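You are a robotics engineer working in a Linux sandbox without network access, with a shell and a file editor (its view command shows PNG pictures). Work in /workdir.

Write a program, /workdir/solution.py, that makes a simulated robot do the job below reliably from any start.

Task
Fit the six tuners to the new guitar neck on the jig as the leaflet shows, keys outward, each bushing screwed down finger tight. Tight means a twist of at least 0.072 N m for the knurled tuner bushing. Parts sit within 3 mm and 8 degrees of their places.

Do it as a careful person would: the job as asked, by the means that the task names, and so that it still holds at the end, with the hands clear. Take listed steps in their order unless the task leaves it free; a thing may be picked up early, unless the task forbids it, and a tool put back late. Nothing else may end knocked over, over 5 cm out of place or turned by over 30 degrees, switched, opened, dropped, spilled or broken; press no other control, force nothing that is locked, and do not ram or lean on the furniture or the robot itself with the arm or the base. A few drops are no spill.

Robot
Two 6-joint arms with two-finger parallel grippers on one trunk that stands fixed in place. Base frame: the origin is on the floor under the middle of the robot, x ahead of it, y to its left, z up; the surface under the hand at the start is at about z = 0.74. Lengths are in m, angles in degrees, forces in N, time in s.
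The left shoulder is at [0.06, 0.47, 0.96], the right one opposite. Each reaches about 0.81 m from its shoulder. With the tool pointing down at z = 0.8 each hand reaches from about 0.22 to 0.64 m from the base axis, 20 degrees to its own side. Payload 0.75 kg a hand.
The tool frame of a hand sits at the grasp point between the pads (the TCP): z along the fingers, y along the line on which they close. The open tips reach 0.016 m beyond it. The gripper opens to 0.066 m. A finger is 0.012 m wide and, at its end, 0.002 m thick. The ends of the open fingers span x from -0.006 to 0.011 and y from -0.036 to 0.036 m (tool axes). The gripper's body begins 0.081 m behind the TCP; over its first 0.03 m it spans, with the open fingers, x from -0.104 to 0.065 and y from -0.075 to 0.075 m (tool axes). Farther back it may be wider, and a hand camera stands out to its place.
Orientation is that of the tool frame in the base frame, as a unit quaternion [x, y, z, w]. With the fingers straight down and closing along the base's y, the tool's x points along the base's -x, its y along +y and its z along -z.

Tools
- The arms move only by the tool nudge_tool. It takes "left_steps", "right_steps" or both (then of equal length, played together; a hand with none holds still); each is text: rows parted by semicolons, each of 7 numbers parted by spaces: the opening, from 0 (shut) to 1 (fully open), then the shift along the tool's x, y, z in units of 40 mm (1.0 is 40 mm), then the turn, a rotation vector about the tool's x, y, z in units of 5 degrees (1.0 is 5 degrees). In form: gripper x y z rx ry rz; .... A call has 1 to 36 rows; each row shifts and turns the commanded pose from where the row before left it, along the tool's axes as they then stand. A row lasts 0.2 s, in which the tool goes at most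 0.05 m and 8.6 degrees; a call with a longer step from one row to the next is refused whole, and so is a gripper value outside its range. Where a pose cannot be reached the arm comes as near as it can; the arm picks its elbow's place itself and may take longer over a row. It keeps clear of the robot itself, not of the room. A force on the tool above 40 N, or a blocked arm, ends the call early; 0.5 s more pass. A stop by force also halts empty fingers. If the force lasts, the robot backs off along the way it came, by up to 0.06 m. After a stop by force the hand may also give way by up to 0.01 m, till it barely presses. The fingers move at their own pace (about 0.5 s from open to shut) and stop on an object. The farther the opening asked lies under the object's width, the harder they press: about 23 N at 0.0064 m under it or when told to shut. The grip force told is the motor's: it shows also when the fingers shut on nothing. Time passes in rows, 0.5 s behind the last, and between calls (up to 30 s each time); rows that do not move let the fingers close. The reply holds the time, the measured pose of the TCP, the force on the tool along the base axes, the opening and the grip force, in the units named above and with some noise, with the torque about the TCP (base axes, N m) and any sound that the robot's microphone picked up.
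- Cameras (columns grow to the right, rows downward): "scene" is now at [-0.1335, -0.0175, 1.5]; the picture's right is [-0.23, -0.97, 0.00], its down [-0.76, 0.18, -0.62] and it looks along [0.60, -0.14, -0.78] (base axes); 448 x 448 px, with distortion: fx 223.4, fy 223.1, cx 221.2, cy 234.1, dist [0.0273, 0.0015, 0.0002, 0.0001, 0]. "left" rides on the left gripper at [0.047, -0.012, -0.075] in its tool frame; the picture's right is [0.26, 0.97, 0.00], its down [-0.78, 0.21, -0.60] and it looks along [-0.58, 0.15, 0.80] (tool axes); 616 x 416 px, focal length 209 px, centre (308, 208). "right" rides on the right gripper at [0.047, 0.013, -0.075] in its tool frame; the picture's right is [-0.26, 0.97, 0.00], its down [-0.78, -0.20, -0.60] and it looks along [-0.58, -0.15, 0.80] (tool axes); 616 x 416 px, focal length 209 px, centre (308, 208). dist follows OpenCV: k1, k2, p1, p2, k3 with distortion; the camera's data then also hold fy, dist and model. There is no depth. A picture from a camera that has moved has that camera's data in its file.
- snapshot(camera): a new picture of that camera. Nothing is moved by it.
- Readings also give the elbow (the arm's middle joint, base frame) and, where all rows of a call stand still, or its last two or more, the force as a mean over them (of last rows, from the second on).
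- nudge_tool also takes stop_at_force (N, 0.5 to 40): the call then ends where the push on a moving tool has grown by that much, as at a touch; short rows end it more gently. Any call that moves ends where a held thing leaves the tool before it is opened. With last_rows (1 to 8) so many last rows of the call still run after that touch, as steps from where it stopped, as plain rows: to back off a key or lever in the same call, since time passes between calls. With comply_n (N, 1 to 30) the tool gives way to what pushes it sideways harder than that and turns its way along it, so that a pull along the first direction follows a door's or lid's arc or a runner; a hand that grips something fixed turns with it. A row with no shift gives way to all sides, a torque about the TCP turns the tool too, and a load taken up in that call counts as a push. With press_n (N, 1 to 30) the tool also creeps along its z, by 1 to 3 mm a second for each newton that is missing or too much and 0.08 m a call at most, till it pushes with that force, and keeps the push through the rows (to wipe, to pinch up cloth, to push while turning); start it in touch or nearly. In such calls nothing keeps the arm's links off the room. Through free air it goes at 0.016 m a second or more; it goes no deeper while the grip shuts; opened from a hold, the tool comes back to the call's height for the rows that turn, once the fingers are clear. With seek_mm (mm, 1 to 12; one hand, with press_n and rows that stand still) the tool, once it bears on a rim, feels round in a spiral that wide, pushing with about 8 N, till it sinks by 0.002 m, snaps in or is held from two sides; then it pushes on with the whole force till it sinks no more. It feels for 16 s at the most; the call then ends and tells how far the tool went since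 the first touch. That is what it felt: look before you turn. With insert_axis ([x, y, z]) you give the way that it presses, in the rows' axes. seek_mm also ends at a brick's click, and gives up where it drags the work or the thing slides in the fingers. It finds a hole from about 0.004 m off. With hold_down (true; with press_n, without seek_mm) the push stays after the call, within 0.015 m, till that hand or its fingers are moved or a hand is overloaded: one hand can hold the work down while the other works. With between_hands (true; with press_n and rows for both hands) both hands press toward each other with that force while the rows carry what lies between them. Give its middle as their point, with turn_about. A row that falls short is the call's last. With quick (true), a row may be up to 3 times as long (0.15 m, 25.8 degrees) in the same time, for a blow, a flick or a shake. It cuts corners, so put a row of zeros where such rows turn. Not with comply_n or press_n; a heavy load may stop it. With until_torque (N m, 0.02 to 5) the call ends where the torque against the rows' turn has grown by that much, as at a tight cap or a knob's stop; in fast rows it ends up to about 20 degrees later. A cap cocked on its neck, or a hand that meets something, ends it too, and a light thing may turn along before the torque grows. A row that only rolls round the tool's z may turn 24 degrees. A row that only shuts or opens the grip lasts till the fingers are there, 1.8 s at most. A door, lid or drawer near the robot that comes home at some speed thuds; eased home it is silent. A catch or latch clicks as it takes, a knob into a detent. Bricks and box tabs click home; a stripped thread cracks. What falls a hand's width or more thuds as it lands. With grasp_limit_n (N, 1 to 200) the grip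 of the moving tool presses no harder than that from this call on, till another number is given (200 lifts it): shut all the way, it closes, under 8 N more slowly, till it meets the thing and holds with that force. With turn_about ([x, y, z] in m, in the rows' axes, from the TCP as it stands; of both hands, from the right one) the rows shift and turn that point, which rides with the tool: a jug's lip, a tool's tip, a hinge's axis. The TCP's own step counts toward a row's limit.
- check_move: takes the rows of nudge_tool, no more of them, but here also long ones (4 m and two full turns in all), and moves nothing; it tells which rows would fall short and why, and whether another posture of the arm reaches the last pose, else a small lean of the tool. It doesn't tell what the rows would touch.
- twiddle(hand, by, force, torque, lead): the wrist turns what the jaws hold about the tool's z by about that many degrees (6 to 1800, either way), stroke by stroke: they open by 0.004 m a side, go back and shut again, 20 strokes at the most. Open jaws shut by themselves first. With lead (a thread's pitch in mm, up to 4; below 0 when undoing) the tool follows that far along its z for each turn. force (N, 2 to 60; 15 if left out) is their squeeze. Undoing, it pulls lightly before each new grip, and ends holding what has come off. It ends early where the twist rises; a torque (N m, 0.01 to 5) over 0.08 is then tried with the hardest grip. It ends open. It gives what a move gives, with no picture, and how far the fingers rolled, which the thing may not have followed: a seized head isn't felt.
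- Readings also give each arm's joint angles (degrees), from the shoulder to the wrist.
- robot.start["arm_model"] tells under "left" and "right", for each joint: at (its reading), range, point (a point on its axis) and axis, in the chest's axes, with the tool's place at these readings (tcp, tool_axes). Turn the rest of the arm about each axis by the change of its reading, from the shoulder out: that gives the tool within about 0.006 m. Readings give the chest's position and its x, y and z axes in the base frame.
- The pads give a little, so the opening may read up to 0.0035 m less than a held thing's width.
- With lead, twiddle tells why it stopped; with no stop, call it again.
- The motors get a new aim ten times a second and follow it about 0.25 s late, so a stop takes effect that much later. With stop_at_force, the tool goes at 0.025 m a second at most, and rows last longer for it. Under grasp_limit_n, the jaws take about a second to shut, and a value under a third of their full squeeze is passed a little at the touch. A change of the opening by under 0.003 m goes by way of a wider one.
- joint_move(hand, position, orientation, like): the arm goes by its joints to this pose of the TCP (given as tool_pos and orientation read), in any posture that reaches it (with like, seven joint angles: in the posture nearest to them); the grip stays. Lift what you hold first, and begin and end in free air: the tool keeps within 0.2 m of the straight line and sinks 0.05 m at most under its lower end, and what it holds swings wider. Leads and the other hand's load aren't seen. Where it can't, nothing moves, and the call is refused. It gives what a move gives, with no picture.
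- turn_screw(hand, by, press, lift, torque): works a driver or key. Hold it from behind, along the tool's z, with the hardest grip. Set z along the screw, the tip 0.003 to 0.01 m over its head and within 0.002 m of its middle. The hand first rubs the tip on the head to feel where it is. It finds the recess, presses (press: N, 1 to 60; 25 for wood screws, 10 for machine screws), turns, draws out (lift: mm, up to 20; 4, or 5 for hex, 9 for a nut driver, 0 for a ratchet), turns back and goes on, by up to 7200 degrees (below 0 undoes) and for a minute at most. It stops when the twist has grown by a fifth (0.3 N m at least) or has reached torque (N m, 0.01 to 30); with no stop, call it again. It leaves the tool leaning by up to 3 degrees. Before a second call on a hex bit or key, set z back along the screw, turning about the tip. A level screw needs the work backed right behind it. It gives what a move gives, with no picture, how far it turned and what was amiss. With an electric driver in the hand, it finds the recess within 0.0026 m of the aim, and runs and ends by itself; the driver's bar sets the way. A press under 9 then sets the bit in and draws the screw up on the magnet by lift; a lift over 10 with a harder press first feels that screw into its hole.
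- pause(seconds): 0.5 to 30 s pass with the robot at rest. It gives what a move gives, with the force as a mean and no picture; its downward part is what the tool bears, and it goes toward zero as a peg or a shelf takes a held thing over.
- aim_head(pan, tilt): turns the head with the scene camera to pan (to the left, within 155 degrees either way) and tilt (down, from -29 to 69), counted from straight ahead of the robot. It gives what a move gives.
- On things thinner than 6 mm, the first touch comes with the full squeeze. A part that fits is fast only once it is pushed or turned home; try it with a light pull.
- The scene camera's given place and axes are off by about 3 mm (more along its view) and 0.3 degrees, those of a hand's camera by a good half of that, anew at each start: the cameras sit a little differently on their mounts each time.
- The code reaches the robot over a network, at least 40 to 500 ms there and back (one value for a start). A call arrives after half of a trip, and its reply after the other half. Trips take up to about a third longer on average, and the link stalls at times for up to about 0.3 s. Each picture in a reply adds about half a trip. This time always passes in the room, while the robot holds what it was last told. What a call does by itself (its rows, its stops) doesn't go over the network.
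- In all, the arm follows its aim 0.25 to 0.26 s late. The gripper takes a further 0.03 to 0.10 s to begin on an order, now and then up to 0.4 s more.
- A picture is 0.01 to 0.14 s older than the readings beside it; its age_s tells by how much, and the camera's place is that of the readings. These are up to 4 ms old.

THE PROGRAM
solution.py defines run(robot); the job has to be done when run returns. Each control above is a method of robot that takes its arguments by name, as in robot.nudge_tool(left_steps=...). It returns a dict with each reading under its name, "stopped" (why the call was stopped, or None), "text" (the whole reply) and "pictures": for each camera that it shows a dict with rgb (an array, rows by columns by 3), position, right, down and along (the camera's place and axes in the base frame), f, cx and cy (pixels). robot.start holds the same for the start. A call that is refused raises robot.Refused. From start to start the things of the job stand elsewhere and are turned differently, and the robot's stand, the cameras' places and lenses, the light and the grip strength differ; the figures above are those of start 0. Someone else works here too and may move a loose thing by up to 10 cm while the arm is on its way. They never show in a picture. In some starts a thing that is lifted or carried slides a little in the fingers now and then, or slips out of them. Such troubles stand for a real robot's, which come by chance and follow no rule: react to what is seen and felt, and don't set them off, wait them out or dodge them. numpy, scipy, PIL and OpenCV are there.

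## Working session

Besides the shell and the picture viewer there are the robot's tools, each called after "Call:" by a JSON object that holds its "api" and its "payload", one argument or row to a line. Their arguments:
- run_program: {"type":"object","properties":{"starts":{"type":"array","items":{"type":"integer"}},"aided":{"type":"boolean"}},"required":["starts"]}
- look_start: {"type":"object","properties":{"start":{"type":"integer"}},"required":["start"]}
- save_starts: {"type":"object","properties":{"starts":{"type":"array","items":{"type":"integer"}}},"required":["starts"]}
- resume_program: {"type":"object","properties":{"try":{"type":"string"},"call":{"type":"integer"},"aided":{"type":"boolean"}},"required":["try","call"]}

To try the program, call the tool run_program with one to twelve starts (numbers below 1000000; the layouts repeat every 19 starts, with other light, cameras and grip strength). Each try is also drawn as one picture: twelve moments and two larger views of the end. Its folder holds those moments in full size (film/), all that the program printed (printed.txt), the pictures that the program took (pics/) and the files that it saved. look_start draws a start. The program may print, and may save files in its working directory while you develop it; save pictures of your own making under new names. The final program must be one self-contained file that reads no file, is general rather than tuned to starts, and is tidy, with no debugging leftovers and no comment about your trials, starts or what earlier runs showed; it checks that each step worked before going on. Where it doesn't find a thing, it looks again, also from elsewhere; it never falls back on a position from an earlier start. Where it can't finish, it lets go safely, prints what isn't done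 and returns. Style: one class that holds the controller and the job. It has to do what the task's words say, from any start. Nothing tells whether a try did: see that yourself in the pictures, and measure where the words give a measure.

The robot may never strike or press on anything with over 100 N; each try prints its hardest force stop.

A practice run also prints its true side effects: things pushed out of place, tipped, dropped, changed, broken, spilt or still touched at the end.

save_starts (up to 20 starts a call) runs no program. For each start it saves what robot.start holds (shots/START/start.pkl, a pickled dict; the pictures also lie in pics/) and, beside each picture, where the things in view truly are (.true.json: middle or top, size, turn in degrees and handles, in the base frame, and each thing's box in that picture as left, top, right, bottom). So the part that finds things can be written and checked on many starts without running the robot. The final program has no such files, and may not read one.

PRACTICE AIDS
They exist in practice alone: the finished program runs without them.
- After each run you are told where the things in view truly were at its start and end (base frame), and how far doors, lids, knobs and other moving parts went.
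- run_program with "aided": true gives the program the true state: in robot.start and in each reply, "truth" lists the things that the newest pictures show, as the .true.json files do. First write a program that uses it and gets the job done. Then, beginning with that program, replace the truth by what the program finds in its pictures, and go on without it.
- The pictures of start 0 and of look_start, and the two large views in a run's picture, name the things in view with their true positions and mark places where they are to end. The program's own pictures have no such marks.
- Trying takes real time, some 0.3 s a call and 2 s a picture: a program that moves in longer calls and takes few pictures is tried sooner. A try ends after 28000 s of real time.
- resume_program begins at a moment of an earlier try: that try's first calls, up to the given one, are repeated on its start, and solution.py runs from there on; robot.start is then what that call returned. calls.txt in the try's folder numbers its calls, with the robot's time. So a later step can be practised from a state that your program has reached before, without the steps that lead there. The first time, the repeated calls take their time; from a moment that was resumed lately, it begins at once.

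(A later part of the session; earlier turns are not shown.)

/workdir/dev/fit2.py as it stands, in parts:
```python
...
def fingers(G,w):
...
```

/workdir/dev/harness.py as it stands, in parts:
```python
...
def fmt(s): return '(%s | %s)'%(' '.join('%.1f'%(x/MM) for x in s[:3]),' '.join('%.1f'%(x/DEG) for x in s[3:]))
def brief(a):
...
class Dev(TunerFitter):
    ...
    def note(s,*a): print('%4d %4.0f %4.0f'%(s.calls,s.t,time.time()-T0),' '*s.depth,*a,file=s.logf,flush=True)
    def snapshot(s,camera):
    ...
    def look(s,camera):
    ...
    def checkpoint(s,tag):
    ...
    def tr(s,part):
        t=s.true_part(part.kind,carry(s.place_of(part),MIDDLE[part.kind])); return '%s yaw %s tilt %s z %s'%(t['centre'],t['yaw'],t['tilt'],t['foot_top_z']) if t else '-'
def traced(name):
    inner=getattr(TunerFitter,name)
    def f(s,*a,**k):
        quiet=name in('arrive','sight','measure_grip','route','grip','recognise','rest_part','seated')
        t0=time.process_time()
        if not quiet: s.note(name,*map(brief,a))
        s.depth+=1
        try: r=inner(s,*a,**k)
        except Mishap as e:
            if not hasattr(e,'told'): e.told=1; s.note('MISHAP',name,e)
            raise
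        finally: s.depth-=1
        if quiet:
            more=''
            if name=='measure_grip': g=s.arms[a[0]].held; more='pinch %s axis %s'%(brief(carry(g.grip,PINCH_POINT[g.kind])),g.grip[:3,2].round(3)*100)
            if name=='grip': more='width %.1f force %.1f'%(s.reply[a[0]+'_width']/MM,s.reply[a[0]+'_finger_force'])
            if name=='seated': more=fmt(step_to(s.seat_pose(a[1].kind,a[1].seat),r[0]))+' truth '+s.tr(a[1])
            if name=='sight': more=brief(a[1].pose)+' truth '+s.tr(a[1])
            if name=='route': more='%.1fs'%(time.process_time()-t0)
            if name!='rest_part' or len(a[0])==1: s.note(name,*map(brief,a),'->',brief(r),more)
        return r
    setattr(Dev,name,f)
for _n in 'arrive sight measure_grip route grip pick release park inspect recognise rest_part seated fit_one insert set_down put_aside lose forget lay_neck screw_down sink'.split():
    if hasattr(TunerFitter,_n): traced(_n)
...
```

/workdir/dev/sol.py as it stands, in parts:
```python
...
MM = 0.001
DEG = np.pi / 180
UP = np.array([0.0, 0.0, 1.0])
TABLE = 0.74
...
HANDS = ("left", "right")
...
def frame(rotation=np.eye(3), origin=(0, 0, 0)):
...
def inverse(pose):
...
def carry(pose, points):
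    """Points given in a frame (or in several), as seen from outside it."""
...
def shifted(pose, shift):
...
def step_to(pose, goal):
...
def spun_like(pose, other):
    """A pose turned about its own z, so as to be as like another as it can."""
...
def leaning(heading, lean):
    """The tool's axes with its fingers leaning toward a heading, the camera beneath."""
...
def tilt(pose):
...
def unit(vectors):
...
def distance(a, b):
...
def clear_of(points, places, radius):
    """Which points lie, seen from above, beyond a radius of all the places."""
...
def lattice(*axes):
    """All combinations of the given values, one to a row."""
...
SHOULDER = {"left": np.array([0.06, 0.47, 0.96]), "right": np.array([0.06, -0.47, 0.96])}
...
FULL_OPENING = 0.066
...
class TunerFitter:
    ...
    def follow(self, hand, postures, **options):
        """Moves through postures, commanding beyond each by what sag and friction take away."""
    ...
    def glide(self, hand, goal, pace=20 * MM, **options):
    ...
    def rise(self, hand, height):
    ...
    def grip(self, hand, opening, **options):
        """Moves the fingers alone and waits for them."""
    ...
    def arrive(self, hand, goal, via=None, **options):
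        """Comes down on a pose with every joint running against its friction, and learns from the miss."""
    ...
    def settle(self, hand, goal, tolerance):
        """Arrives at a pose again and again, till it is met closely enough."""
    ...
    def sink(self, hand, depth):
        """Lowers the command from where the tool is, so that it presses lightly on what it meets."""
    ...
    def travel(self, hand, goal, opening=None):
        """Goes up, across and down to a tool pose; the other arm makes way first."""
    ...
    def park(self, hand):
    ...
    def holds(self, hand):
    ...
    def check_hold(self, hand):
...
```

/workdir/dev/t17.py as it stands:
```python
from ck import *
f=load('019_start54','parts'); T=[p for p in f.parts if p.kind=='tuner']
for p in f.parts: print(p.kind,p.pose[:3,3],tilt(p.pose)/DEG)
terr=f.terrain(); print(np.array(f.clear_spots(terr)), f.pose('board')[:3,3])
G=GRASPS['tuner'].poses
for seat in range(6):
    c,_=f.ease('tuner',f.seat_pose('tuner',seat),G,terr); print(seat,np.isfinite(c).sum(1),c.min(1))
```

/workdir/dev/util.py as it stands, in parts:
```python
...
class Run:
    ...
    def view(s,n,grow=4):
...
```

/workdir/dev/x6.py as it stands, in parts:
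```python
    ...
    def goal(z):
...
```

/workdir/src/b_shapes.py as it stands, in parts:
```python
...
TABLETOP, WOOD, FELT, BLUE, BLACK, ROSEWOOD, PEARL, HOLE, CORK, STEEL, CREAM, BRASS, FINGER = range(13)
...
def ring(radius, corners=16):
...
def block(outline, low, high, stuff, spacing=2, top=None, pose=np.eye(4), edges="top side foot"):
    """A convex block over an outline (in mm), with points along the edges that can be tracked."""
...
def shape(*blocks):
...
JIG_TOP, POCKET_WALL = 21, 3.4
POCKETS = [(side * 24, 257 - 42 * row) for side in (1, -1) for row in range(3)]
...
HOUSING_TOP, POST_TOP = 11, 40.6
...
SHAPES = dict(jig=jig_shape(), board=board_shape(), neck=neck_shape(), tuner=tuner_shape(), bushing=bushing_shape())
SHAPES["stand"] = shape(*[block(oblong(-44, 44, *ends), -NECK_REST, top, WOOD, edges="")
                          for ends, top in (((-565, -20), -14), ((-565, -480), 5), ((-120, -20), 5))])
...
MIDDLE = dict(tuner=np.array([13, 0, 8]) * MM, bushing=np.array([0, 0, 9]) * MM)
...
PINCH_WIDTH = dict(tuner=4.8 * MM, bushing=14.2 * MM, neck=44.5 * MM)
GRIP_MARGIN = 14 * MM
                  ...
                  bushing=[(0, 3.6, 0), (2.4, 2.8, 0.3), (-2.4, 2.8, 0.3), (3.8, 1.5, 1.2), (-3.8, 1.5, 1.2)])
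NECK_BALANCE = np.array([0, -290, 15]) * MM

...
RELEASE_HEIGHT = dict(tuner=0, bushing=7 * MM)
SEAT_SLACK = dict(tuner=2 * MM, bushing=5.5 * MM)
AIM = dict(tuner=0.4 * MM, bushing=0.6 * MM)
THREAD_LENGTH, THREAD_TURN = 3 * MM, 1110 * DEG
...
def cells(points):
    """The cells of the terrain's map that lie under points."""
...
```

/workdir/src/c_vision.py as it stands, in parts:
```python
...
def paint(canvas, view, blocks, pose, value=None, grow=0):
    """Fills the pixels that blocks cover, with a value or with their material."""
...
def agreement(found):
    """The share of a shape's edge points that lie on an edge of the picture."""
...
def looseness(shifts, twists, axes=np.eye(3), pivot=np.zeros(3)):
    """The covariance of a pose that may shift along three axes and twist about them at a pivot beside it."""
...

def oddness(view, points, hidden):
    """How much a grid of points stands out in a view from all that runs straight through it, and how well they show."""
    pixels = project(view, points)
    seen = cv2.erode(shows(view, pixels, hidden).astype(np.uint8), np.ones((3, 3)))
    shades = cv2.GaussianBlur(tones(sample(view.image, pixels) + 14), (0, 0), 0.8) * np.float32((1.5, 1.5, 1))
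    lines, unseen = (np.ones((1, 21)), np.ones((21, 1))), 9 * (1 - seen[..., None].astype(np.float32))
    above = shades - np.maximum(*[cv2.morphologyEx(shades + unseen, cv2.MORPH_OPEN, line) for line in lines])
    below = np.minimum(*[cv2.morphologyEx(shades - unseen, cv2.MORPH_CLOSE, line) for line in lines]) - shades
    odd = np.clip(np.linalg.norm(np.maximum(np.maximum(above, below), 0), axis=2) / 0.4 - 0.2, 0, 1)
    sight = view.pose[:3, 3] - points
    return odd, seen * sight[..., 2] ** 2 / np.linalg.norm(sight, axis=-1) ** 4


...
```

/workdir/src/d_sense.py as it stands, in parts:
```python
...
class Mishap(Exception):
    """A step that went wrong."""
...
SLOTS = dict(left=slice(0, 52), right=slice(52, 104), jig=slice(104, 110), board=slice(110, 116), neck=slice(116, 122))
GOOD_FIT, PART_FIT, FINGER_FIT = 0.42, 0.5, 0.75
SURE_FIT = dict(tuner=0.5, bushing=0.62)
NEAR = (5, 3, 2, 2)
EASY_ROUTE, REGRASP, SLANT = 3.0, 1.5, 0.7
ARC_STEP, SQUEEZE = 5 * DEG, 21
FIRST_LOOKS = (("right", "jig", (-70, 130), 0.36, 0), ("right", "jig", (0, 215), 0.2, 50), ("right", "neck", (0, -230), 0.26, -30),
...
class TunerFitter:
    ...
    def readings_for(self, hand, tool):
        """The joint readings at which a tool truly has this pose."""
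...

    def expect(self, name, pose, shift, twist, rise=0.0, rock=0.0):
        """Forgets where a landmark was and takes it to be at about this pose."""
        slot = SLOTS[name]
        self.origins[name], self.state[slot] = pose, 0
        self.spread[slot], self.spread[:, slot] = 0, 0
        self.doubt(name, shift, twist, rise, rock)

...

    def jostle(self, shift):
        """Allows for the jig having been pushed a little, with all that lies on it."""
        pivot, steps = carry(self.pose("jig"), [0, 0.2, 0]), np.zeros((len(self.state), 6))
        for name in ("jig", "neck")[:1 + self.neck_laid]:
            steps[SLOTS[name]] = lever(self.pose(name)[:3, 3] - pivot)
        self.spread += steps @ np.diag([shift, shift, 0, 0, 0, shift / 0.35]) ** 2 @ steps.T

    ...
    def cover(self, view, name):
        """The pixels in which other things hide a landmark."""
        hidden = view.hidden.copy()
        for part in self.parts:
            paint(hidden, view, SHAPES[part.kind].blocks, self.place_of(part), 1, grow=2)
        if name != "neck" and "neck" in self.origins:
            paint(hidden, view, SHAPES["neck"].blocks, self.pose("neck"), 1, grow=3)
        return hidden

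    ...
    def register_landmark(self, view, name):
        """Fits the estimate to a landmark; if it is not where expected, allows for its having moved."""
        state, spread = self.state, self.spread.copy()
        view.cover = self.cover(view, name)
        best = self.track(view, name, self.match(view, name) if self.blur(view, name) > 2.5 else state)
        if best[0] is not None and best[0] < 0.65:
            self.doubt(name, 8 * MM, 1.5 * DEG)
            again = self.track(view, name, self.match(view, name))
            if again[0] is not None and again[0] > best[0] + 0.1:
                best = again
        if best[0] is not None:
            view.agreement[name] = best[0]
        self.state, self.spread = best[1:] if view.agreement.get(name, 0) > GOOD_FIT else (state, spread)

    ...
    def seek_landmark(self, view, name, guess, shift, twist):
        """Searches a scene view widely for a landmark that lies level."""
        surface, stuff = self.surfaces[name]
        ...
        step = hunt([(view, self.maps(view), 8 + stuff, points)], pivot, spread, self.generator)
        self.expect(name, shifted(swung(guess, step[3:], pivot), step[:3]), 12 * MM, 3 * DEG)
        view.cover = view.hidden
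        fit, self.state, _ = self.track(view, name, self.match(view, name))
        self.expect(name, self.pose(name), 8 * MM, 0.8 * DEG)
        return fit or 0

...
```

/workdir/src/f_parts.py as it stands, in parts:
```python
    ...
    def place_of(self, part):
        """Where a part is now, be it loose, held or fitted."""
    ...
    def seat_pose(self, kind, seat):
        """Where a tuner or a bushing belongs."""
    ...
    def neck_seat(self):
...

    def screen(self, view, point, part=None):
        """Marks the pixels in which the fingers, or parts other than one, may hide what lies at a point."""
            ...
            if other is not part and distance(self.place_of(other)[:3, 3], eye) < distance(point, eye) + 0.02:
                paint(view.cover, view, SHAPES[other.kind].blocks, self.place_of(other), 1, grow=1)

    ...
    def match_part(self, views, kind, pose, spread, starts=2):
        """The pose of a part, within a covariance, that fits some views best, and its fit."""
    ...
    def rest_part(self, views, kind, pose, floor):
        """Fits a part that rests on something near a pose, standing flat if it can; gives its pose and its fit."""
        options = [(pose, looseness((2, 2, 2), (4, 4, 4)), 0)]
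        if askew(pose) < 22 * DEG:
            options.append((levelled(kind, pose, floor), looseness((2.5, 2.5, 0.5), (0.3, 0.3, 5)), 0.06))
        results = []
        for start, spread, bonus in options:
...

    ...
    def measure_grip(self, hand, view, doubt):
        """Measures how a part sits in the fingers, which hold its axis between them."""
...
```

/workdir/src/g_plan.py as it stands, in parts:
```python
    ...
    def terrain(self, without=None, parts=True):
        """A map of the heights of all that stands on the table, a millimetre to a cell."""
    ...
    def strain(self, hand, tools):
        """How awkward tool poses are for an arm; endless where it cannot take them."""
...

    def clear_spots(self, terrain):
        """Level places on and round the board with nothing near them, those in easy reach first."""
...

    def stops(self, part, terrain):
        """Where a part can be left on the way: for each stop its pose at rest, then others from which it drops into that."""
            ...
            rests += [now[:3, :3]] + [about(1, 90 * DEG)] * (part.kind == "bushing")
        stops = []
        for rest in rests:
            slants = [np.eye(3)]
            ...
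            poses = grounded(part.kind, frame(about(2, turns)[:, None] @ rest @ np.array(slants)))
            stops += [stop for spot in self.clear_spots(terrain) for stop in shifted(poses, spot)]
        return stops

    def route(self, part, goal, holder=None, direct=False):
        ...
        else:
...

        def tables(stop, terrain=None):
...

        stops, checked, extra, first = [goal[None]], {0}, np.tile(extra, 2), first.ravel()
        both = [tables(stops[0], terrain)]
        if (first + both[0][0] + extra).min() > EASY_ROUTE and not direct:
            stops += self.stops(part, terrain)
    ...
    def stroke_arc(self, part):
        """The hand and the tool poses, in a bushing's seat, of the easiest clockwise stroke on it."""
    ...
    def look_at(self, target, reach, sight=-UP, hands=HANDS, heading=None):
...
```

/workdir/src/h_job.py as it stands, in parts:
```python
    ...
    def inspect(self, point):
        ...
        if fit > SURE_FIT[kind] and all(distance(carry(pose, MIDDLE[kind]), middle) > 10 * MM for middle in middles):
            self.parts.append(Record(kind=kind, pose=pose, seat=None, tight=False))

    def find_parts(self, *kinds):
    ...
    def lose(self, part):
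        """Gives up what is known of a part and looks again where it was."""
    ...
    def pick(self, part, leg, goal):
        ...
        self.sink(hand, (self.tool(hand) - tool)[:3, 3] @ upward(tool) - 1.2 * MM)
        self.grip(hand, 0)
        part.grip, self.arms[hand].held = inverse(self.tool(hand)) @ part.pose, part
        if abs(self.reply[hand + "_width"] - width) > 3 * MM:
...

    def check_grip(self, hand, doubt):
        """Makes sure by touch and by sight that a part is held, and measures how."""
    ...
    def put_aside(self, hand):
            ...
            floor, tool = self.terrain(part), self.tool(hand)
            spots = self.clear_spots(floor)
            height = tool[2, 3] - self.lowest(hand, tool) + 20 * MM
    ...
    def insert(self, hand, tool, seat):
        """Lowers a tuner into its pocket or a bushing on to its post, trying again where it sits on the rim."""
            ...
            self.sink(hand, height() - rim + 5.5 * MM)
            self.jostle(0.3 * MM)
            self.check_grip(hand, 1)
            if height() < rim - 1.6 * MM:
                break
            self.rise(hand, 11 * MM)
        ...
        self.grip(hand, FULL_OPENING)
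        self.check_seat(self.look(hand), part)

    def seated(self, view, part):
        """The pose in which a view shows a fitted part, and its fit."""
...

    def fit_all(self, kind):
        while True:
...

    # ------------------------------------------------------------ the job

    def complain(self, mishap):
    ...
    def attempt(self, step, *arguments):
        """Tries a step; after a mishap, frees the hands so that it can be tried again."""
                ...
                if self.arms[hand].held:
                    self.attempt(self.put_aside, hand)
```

View /tmp/m.png

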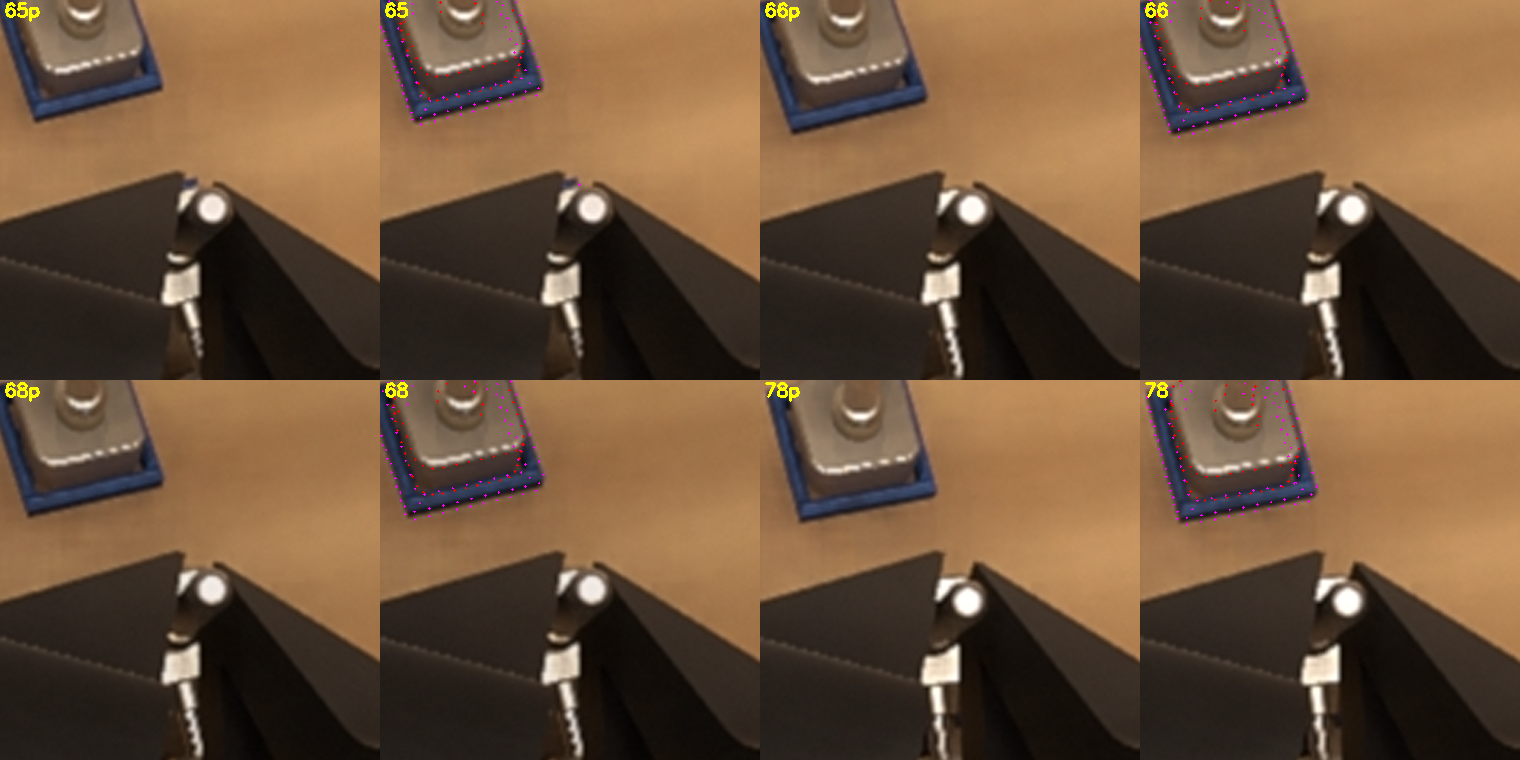

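```bash
cd /workdir && cat > tools/sub.py <<'E'
def sub(p,*pairs):
    s=open('/workdir/src/'+p).read()
    for a,b in pairs:
        if isinstance(a,tuple):
            i=s.index(a[0]); j=s.index(a[1],i) if a[1] else len(s); s=s[:i]+b+s[j:]
        else:
            assert a in s,(p,a); s=s.replace(a,b)
    open('/workdir/src/'+p,'w').write(s)
E
python - <<'E'
import sys; sys.path.insert(0,'/workdir/tools')
from sub import sub
sub('d_sense.py',('tuner=0.5, bushing=0.62','tuner=0.53, bushing=0.68'),('GOOD_FIT, PART_FIT, FINGER_FIT = 0.42, 0.5,','GOOD_FIT, PART_FIT, FINGER_FIT = 0.42, 0.47,'),
(('    def expect(','    def jostle'),'''    def expect(self, name, pose, spread):
        """Forgets where a landmark was and takes it to be at a pose, within a covariance."""
        slot = SLOTS[name]
        self.origins[name], self.state[slot] = pose, 0
        self.spread[slot], self.spread[:, slot] = 0, 0
        self.doubt(name, spread)

    def doubt(self, name, spread):
        """Allows for a landmark having moved."""
        self.spread[SLOTS[name], SLOTS[name]] += spread

'''),
('self.doubt(name, 8 * MM, 1.5 * DEG)','self.doubt(name, sliding(8, 1.5))'),
('step[:3]), 12 * MM, 3 * DEG)','step[:3]), sliding(12, 3))'),
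('self.pose(name), 8 * MM, 0.8 * DEG)','self.pose(name), sliding(8, 0.8))'),
("paint(hidden, view, SHAPES[part.kind].blocks, self.place_of(part), 1, grow=2)","paint(hidden, view, self.bare(part), self.place_of(part), 1, grow=2)"),
('ARC_STEP, SQUEEZE = 5 * DEG, 21','ARC_STEP, SQUEEZE, TIGHT = 5 * DEG, 21, 0.1'))
sub('c_vision.py',('def oddness(','''def sliding(shift, twist):
    """The covariance of a pose that may slide and twist on the table."""
    return looseness((shift, shift, 0), (0, 0, twist))


def oddness('''))
sub('b_shapes.py',('SHAPES["stand"] =','''SHAPES["head"] = shape(*SHAPES["bushing"].blocks[1:])
SHAPES["post"] = shape(block(ring(2.5, 12), POST_TOP - 8, POST_TOP, STEEL))
SHAPES["stand"] ='''),('NECK_BALANCE = np.array([0, -290, 15]) * MM','NECK_BALANCE, NECK_ENDS = np.array([0, -290, 15]) * MM, np.array([(0, 0, 0), (0, -560, 0)]) * MM'),
('SEAT_SLACK = dict(tuner=2 * MM, bushing=5.5 * MM)','SEAT_SLACK = dict(tuner=2 * MM, bushing=12 * MM)'))
sub('f_parts.py',('''    def screen(''','''    def bare(self, part):
        """The blocks of a part that are not under the neck."""
        return SHAPES["post" if self.neck_laid and part.kind == "tuner" else part.kind].blocks

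    def screen('''),('paint(view.cover, view, SHAPES[other.kind].blocks,','paint(view.cover, view, self.bare(other),'),
('''        options = [(pose, looseness((2, 2, 2), (4, 4, 4)), 0)]
''','''        options = [(pose, looseness((2, 2, 2), (4, 4, 4)), 0)]
        if len(views) == 1:
            options.append((pose, looseness((1.5, 1.5, 1), (1, 1, 1)), 0.05))
'''),('(0.3, 0.3, 5)), 0.06))','(0.3, 0.3, 5)), 0.06 if len(views) > 1 else 0.09))'))
sub('g_plan.py',(('    def clear_spots','    def stops'),'''    def clear_spots(self, kind, terrain):
        """Level places with room for a part: some in reach of both arms, and some in easy reach of each."""
        uneven = cv2.morphologyEx(terrain, cv2.MORPH_GRADIENT, np.ones((3, 3))) > 0.5 * MM
        spots = carry(self.pose("jig"), lattice(np.arange(-0.23, 0.1, 0.01), np.arange(0.05, 0.7, 0.01), [0]))
        spots[:, 2], room = terrain[cells(spots)], cv2.distanceTransform(np.uint8(~uneven), cv2.DIST_L2, 5)[cells(spots)] * MM
        fit = (room > STOP_ROOM[kind]) & (spots[:, 2] < TABLE + (JIG_TOP + 1) * MM)
        spots, cramp = spots[fit], 3 * np.maximum(STOP_ROOM[kind] + 20 * MM - room[fit], 0)
        reaches, chosen = np.array([distance(spots[:, :2], SHOULDER[hand][:2]) for hand in HANDS]), []
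        for scores, count in ((reaches.max(0), 4), (abs(reaches[0] - 0.43), 2), (abs(reaches[1] - 0.43), 1)):
            apart = (spot for spot in spots[np.argsort(scores + cramp)] if clear_of(spot, chosen, 0.045))
            for spot in islice(apart, count):
                chosen.append(spot)
        return chosen

'''),('''        stops = []
        for rest in rests:''','''        stops, spots = [], self.clear_spots(part.kind, terrain)
        for rest in rests:'''),('for spot in self.clear_spots(terrain) for stop','for spot in spots for stop'),
('''        both = [tables(stops[0], terrain)]
''','''        unseen = np.tile(UNSEEN[kind] * np.maximum(grasps[:, 0, 2, 0] - 0.1, 0), 2)
        both = [tables(stops[0], terrain) + unseen]
'''))
sub('b_shapes.py',('AIM = dict','STOP_ROOM = dict(tuner=36 * MM, bushing=22 * MM)\nUNSEEN = dict(tuner=12, bushing=2)\nAIM = dict'))
sub('h_job.py',('self.clear_spots(floor)','self.clear_spots(part.kind, floor)'),
('''        self.grip(hand, 0)
        part.grip''','''        self.grip(hand, 0, grasp_limit_n=200)
        part.grip'''),
('''            self.parts.append(Record(kind=kind, pose=pose, seat=None, tight=False))
''','''            self.parts.append(Record(kind=kind, pose=pose, seat=self.seat_at(kind, pose), tight=False))

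    def seat_at(self, kind, pose):
        """The seat, if any, in which a part sits when it has this pose."""
        for seat in range(len(POCKETS)):
            place = self.seat_pose(kind, seat)
            step = step_to(place if kind == "tuner" else spun_like(place, pose), pose)
            if np.hypot(*step[:2]) < 3 * MM and step[2] < SEAT_SLACK[kind] and np.linalg.norm(step[3:]) < 8 * DEG:
                return seat
        return None
'''),
('''            self.jostle(0.3 * MM)
            self.check_grip(hand, 1)
''','''            self.jostle(0.3 * MM)
            self.check_hold(hand)
            self.measure_grip(hand, self.look(hand), 1)
'''),
('''        self.check_seat(self.look(hand), part)
''','''        self.check_seat(part, self.look(hand))
'''),
(('    def seated(','    def fit_all'),'''    def seated(self, part, view):
        """The pose in which a view shows a fitted part, if it shows it in its seat."""
        place = self.seat_pose(part.kind, part.seat)
        self.screen(view, place[:3, 3], part)
        if part.kind == "tuner":
            pose, fit = self.match_part([view], "tuner", shifted(place, MM * UP), looseness((0.6, 0.6, 1.5), (3, 3, 3)))
        else:
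            pose, fit = self.match_part([view], "head", shifted(place, 2 * MM * UP), looseness((0.4, 0.4, 3), (0.5, 0.5, 0)))
        self.last_seated = pose, fit
        return pose if fit > PART_FIT and self.seat_at(part.kind, pose) == part.seat else None

    def check_seat(self, part, view):
        """Makes sure that a part sits in its place, from a view or else from two closer ones, and gives its pose."""
        pose, point = self.seated(part, view), carry(self.place_of(part), MIDDLE[part.kind])
        for sight in (-UP, unit(point - SHOULDER[view.camera]) - UP):
            if pose is None:
                pose = self.seated(part, self.look_at(point, 0.13, sight))
        if pose is None:
            self.lose(part)
            raise Mishap(f"a {part.kind} does not sit in its place")
        return pose

'''),
('''    # ------------------------------------------------------------ the job
''','''    # ------------------------------------------------------------ the neck

    def neck_errors(self, goal):
        """How far the neck's head and heel are from where a pose puts them."""
        return carry(self.pose("neck"), NECK_ENDS) - carry(goal, NECK_ENDS)

    def watch_neck(self, doubt):
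        """Measures with both cameras how the neck lies in the fingers."""
        neck, tool = self.arms["right"].held, self.tool("right")
        pose = tool @ neck.grip
        self.check_hold("right")
        for slide in (doubt, 3 * doubt + 2, 12):
            self.expect("neck", pose, looseness((0.6, slide, slide), (0.5 * slide, 0.5, 0.2), pose[:3, :3], pose[:3, :3] @ NECK_BALANCE))
            if min(self.look(hand).agreement.get("neck", 1) for hand in HANDS[::-1]) > 0.55:
                neck.grip = inverse(self.tool("right")) @ self.pose("neck")
                return
        raise Mishap("the neck is not seen in the fingers")

    def neck_tool(self, pose, height):
        """The pose of the hand that holds the neck at a height over a pose."""
        return shifted(pose, height * MM * UP) @ inverse(self.arms["right"].held.grip)

    def take_neck(self):
        """Lifts the neck at its point of balance, while the left hand's camera watches the pockets."""
        self.look_at(carry(self.pose("jig"), np.array([0, 215, 45]) * MM), 0.22, np.array([0, -1, -1.2]), ["left"])
        self.arms["left"].watching = True
        grasps = frame(leaning(*lattice((-90, 90), np.arange(-45, 41, 5)).T * DEG), NECK_BALANCE)
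        grasp = grasps[sum(self.strain("right", pose @ grasps) for pose in (self.pose("neck"), self.neck_seat())).argmin()]
        self.travel("right", shifted(self.pose("neck") @ grasp, 50 * MM * UP), FULL_OPENING)
        self.doubt("neck", sliding(1, 0.2))
        if self.look("right").agreement.get("neck", 0) < 0.55:
            self.find_neck()
            raise Mishap("the neck is not where it was")
        self.settle("right", shifted(self.pose("neck") @ grasp, 14 * MM * UP), 1 * MM)
        self.sink("right", 13 * MM)
        self.grip("right", 0, grasp_limit_n=200)
        self.arms["right"].held = Record(kind="neck", grip=inverse(self.tool("right")) @ self.pose("neck"))
        self.neck_laid = False
        self.rise("right", 38 * MM)
        self.watch_neck(3)

    def carry_neck(self, goal):
        """Carries the neck level, just over the posts, to above a pose."""
        now = self.pose("neck")
        level = frame(spun_like(self.stand, now)[:3, :3], np.r_[now[:2, 3], goal[2, 3]])
        for pose in (level, goal):
            self.glide("right", self.neck_tool(pose, 54))
            self.watch_neck(1.5)
        self.arms["right"].arrivals = 0

    def align_neck(self, height, tolerance):
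        """Holds the neck at a height over its seat, with head and heel in line with it."""
        for _ in range(4):
            self.settle("right", self.neck_tool(self.neck_seat(), height), 0.7 * MM)
            self.watch_neck(1)
            if distance(self.neck_errors(self.neck_seat())[:, :2], 0).max() < tolerance:
                break

    def sink_neck(self, height):
        """Lowers the neck to a height over its seat, and tells how far above that its head or heel stays."""
        self.sink("right", self.neck_errors(self.neck_seat())[:, 2].mean() - height * MM)
        self.jostle(0.3 * MM)
        self.watch_neck(1)
        return self.neck_errors(self.neck_seat())[:, 2].max() - height * MM

    def let_neck_go(self):
        self.grip("right", FULL_OPENING)
        self.arms["right"].held = None
        self.rise("right", 50 * MM)

    def lay_neck(self):
        """Lays the neck over the posts, with its heel in the cradle."""
        self.take_neck()
        self.carry_neck(self.neck_seat())
        for _ in range(4):
            self.align_neck(39, 1.5 * MM)
            if self.sink_neck(22) < 5 * MM:
                break
        else:
            raise Mishap("the neck does not go over the posts")
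        for _ in range(5):
            self.align_neck(14, 1 * MM)
            if self.sink_neck(-3) < 5 * MM or self.sink_neck(-3) < 5 * MM:
                break
        else:
            raise Mishap("the neck does not go down")
        self.let_neck_go()
        self.check_neck()

    def check_neck(self):
        """Makes sure from both ends that the neck lies in its seat."""
        self.doubt("neck", looseness((1, 1, 1), (0.2, 0.5, 0.2)))
        self.look("left")
        self.arms["left"].watching = False
        self.look_at(carry(self.neck_seat(), NECK_ENDS[1]), 0.18, hands=["right"])
        if distance(self.neck_errors(self.neck_seat()), 0).max() > 3 * MM:
            raise Mishap("the neck does not lie in its seat")
        self.neck_laid = True

    def find_neck(self):
        """Looks for the neck anew, first with the head's camera."""
        for hand in HANDS:
            self.park(hand)
        self.seek_landmark(self.snapshot("scene"), "neck", shifted(self.stand, (0.07, 0, 0)), (0.08, 0.05), 7 * DEG)
        self.doubt("neck", looseness((8, 8, 10), (2, 6, 1)))
        for spot, reach in (((0, -0.2, 0), 0.36), ((0, -0.05, 0), 0.22), ((0, -0.4, 0), 0.22)):
            self.look_at(carry(self.pose("neck"), spot), reach)

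    def return_neck(self):
        """Frees the hand after a mishap: if it still holds the neck, that goes back on its stand."""
        if self.holds("right"):
            self.glide("right", shifted(self.tool("right"), (TABLE + 0.08 - self.pose("neck")[2, 3]) * UP))
            self.glide("right", self.neck_tool(self.stand, 54))
            self.settle("right", self.neck_tool(self.stand, 10), 1 * MM)
            self.sink("right", 12 * MM)
        self.let_neck_go()
        self.find_neck()

    # ------------------------------------------------------------ screwing

    def stroke(self, hand, tools):
        """Turns a bushing through tool poses and lets go; tells how far the hand went and whether the twist stopped it."""
        arm, raised = self.arms[hand], shifted(tools, 7 * MM * UP)
        nearest = np.argmin([np.linalg.norm(step_to(self.tool(hand), tool)[3:]) for tool in tools])
        self.arrive(hand, tools[0], via=[self.readings_for(hand, tool) for tool in raised[nearest:0:-2]])
        self.grip(hand, 0, grasp_limit_n=SQUEEZE)
        before, gripped, stopped = self.tool(hand), abs(self.reply[hand + "_width"] - PINCH_WIDTH["bushing"]) < 2.5 * MM, None
        if gripped:
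            self.follow(hand, [self.readings_for(hand, shifted(tool, -1.5 * MM * UP)) for tool in tools[1:]], until_torque=TIGHT)
            stopped = self.reply["stopped"]
        turned = -step_to(before, self.tool(hand))[5]
        self.last_stroke = dict(self.reply), before, self.tool(hand)
        self.grip(hand, PINCH_WIDTH["bushing"] + GRIP_MARGIN)
        return turned, bool(stopped)

    def screw_down(self, part):
        """Turns a bushing stroke by stroke, till it is down on the neck and resists."""
        hand, arc = self.stroke_arc(part)
        total, resisted = 0, 0
        self.travel(hand, shifted(self.place_of(part) @ arc[len(arc) // 2], 25 * MM * UP), FULL_OPENING)
        while total < 1800 * DEG:
            self.jostle(0.2 * MM)
            pose = self.check_seat(part, self.look(hand))
            pose, since = frame(self.place_of(part)[:3, :3], pose[:3, 3]), 0
            self.grip(hand, PINCH_WIDTH["bushing"] + GRIP_MARGIN)
            for _ in range(int(300 * DEG / (ARC_STEP * len(arc))) + 1):
                drop = min(THREAD_LENGTH * since / THREAD_TURN, max((pose - self.place_of(part))[2, 3], 0))
                turned, stopped = self.stroke(hand, shifted(pose, -drop * UP) @ arc)
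                total, since, resisted = total + turned, since + turned, (resisted + 1) * stopped
            self.rise(hand, 25 * MM)
            if resisted > 2:
                break
        part.tight = True

    # ------------------------------------------------------------ the job
'''),
("                    self.attempt(self.put_aside, hand)\n","""                    self.attempt(*((self.return_neck,) if self.arms[hand].held.kind == "neck" else (self.put_aside, hand)))
"""))
p='/workdir/dev/harness.py'; s=open(p).read()
s=s.replace("if name=='seated': more=fmt(step_to(s.seat_pose(a[1].kind,a[1].seat),r[0]))+' truth '+s.tr(a[1])","""if name=='seated': more='fit %.2f '%s.last_seated[1]+fmt(step_to(s.seat_pose(a[0].kind,a[0].seat),s.last_seated[0]))+' truth '+s.tr(a[0])
            if name=='watch_neck': more=str(s.neck_errors(s.neck_seat()).ravel()/MM)+' grip '+fmt(step_to(frame(origin=NECK_BALANCE),inverse(s.arms['right'].held.grip)))+' '+s.tn()
            if name=='stroke':
                rp,b,e=s.last_stroke; h=a[0]; more='deg %.0f tq %s F %s w %.1f/%.0f start %s end %s'%(r[0]/DEG,rp[h+'_ft_torque'],rp[h+'_force'],rp[h+'_width']/MM,rp[h+'_finger_force'],brief(b[:3,3]-a[1][0][:3,3]),brief(e[:3,3]-a[1][-1][:3,3])); a=a[:1]""")
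s=s.replace("'rest_part','seated')","'rest_part','seated','watch_neck','stroke','stroke_arc')").replace("lay_neck screw_down sink'","lay_neck screw_down sink watch_neck stroke take_neck carry_neck align_neck sink_neck check_neck find_neck return_neck stroke_arc'")
s=s.replace("            if name=='route':","            if name=='stroke_arc': more='%d deg, lean %.0f'%(5*len(r[1])-5,180-tilt(r[1][0])/DEG); a=()\n            if name=='route':")
s=s.replace("def traced(name):","""    def tn(s):
        t=[t for t in s.truth or [] if t['name']=='new guitar neck']; return '%s yaw %s tilt %s z %s'%(t[0]['centre'],t[0]['yaw'],t[0]['tilt'],t[0]['foot_top_z']) if t else '-'
def traced(name):""")
s=s.replace("if name!='rest_part' or len(a[0])==1:","if name!='rest_part':")
open(p,'w').write(s)
E
cat > dev/x11.py <<'E'
RESUME=lambda t,k:'019_start%d/ck_tuners'%k
def experiment(d):
    d.patience=3
    while not d.neck_laid: d.attempt(d.lay_neck)
    d.note('NECK',d.neck_errors(d.neck_seat()).ravel()/MM,d.tn()); d.checkpoint('neck')
    while not any(p.kind=='bushing' and p.seat==1 for p in d.parts): d.attempt(d.fit_one,'bushing',1)
    d.checkpoint('bush')
    d.screw_down([p for p in d.parts if p.kind=='bushing' and p.seat==1][0])
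E
python tools/build.py dev/harness.py dev/x11.py; cd dev; python t17.py | tail -n 13; tail -n 2 ../runs/019_start42/calls.txt | cut -c1-150
```

```text
2131 lines
bushing [0.51  0.054 0.74 ] 0.19792848983281394
tuner [0.511 0.226 0.752] 0.18304338369373446
tuner [0.618 0.27  0.752] 0.2632817279281641
bushing [0.656 0.253 0.752] 0.0670459953126028
bushing [0.582 0.31  0.74 ] 0.16530055877308605
bushing [0.439 0.32  0.756] 179.52314235426923
tuner [0.468 0.364 0.74 ] 0.479787143067988
tuner [0.649 0.176 0.752] 0.23428657308814296
tuner [0.535 0.35  0.739] 0.4771911633625451
bushing [ 0.499 -0.085  0.739] 0.16829552895126948
tuner [0.395 0.162 0.753] 96.94652466036281
bushing [0.354 0.031 0.739] 0.03418408142725934
248 492.7 s nudge_tool
249 493.0 s snapshot
Traceback (most recent call last):
  File "/workdir/dev/t17.py", line 4, in <module>
    terr=f.terrain(); print(np.array(f.clear_spots(terr)), f.pose('board')[:3,3])
                                     ~~~~~~~~~~~~~^^^^^^
TypeError: TunerFitter.clear_spots() missing 1 required positional argument: 'terrain'
```

Call:
{"api": "resume_program", "payload": {
  "try": "019_start42",
  "call": 249,
  "aided": true
}}

```text
start 42: the program ran to its end; ended at 1118 s after 358 calls; force stops 0; side effects: none; picture: runs/020_start42/film.png
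truly, at the start (base frame, m): machine head tuner middle [0.374, 0.309, 0.765], turned -152.0 degrees; machine head tuner middle [0.362, 0.135, 0.76], turned 164.0 degrees; machine head tuner middle [0.396, 0.209, 0.772], turned -32.0 degrees; machine head tuner middle [0.423, 0.332, 0.76], turned 178.0 degrees; machine head tuner middle [0.687, 0.232, 0.76], turned -78.0 degrees; machine head tuner middle [0.543, 0.212, 0.772], turned 61.0 degrees; new guitar neck middle [0.452, -0.282, 0.781], turned -88.0 degrees; knurled tuner bushing middle [0.634, 0.287, 0.76], turned 82.0 degrees; knurled tuner bushing middle [0.453, 0.237, 0.76], turned 32.0 degrees; knurled tuner bushing middle [0.428, 0.111, 0.748], turned 43.0 degrees; knurled tuner bushing middle [0.541, 0.287, 0.76], turned 73.0 degrees; knurled tuner bushing middle [0.668, 0.331, 0.748], turned -35.0 degrees; tuner board middle [0.525, 0.215, 0.749], turned -90.0 degrees; neck board middle [0.453, -0.305, 0.756], turned -88.0 degrees
truly, at the end (base frame, m): machine head tuner middle [0.557, -0.01, 0.781], turned 90.0 degrees; machine head tuner middle [0.632, -0.051, 0.781], turned -90.0 degrees; machine head tuner middle [0.631, 0.033, 0.781], turned -90.0 degrees; machine head tuner middle [0.632, -0.01, 0.781], turned -93.0 degrees; machine head tuner middle [0.557, -0.052, 0.781], turned 90.0 degrees; machine head tuner middle [0.556, 0.032, 0.781], turned 90.0 degrees; new guitar neck middle [0.595, -0.237, 0.781], turned -90.0 degrees; knurled tuner bushing middle [0.618, -0.01, 0.786], turned -22.0 degrees; knurled tuner bushing middle [0.668, 0.331, 0.748], turned -35.0 degrees; tuner leaflet middle [0.82, -0.095, 0.873], turned -101.0 degrees; tuner jig middle [0.595, -0.225, 0.759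], turned -90.0 degrees; tuner board middle [0.525, 0.215, 0.749], turned -90.0 degrees; red mini plug middle [0.774, 0.212, 0.745], turned 90.0 degrees; red mini plug middle [0.774, 0.248, 0.745], turned 90.0 degrees; red mini plug middle [0.774, 0.282, 0.745], turned 90.0 degrees; neck board middle [0.453, -0.305, 0.756], turned -88.0 degrees
```

Call:
{"api": "resume_program", "payload": {
  "try": "019_start39",
  "call": 289,
  "aided": true
}}

```text
start 39: the program ran to its end; ended at 1092 s after 324 calls; force stops 0; side effects: none; picture: runs/021_start39/film.png
truly, at the start (base frame, m): machine head tuner middle [0.421, 0.242, 0.772], turned -90.0 degrees; machine head tuner middle [0.643, 0.124, 0.76], turned -62.0 degrees; machine head tuner middle [0.464, 0.169, 0.772], turned 108.0 degrees; machine head tuner middle [0.595, 0.221, 0.772], turned 41.0 degrees; machine head tuner middle [0.557, 0.317, 0.76], turned 28.0 degrees; machine head tuner middle [0.471, 0.1, 0.772], turned 87.0 degrees; new guitar neck middle [0.401, -0.353, 0.781], turned -97.0 degrees; knurled tuner bushing middle [0.29, -0.073, 0.748], turned 84.0 degrees; knurled tuner bushing middle [0.343, 0.061, 0.748], turned 141.0 degrees; knurled tuner bushing middle [0.439, 0.056, 0.748], turned 6.0 degrees; knurled tuner bushing middle [0.345, 0.123, 0.76], turned 13.0 degrees; knurled tuner bushing middle [0.441, 0.287, 0.748], turned -110.0 degrees; knurled tuner bushing middle [0.288, 0.176, 0.748], turned 169.0 degrees; tuner board middle [0.475, 0.165, 0.749], turned -90.0 degrees; neck board middle [0.398, -0.375, 0.756], turned -97.0 degrees; tuner jig middle [0.545, -0.275, 0.759], turned -90.0 degrees
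truly, at the end (base frame, m): machine head tuner middle [0.583, -0.101, 0.781], turned -90.0 degrees; machine head tuner middle [0.582, -0.018, 0.781], turned -90.0 degrees; machine head tuner middle [0.508, -0.102, 0.781], turned 91.0 degrees; machine head tuner middle [0.507, -0.06, 0.781], turned 91.0 degrees; machine head tuner middle [0.582, -0.061, 0.781], turned -94.0 degrees; machine head tuner middle [0.464, -0.022, 0.76], turned 89.0 degrees; new guitar neck middle [0.546, -0.287, 0.781], turned -90.0 degrees; knurled tuner bushing middle [0.569, -0.06, 0.786], turned 106.0 degrees; tuner leaflet middle [0.784, -0.126, 0.873], turned -94.0 degrees; tuner jig middle [0.545, -0.275, 0.759], turned -90.0 degrees; tuner board middle [0.475, 0.165, 0.749], turned -90.0 degrees; red mini plug middle [0.724, 0.162, 0.745], turned 90.0 degrees; red mini plug middle [0.724, 0.198, 0.745], turned 90.0 degrees; red mini plug middle [0.724, 0.232, 0.745], turned 90.0 degrees; red harness lead middle [0.799, 0.18, 0.742]; neck board middle [0.398, -0.375, 0.756], turned -97.0 degrees
Mishap: the neck does not go over the posts.
```

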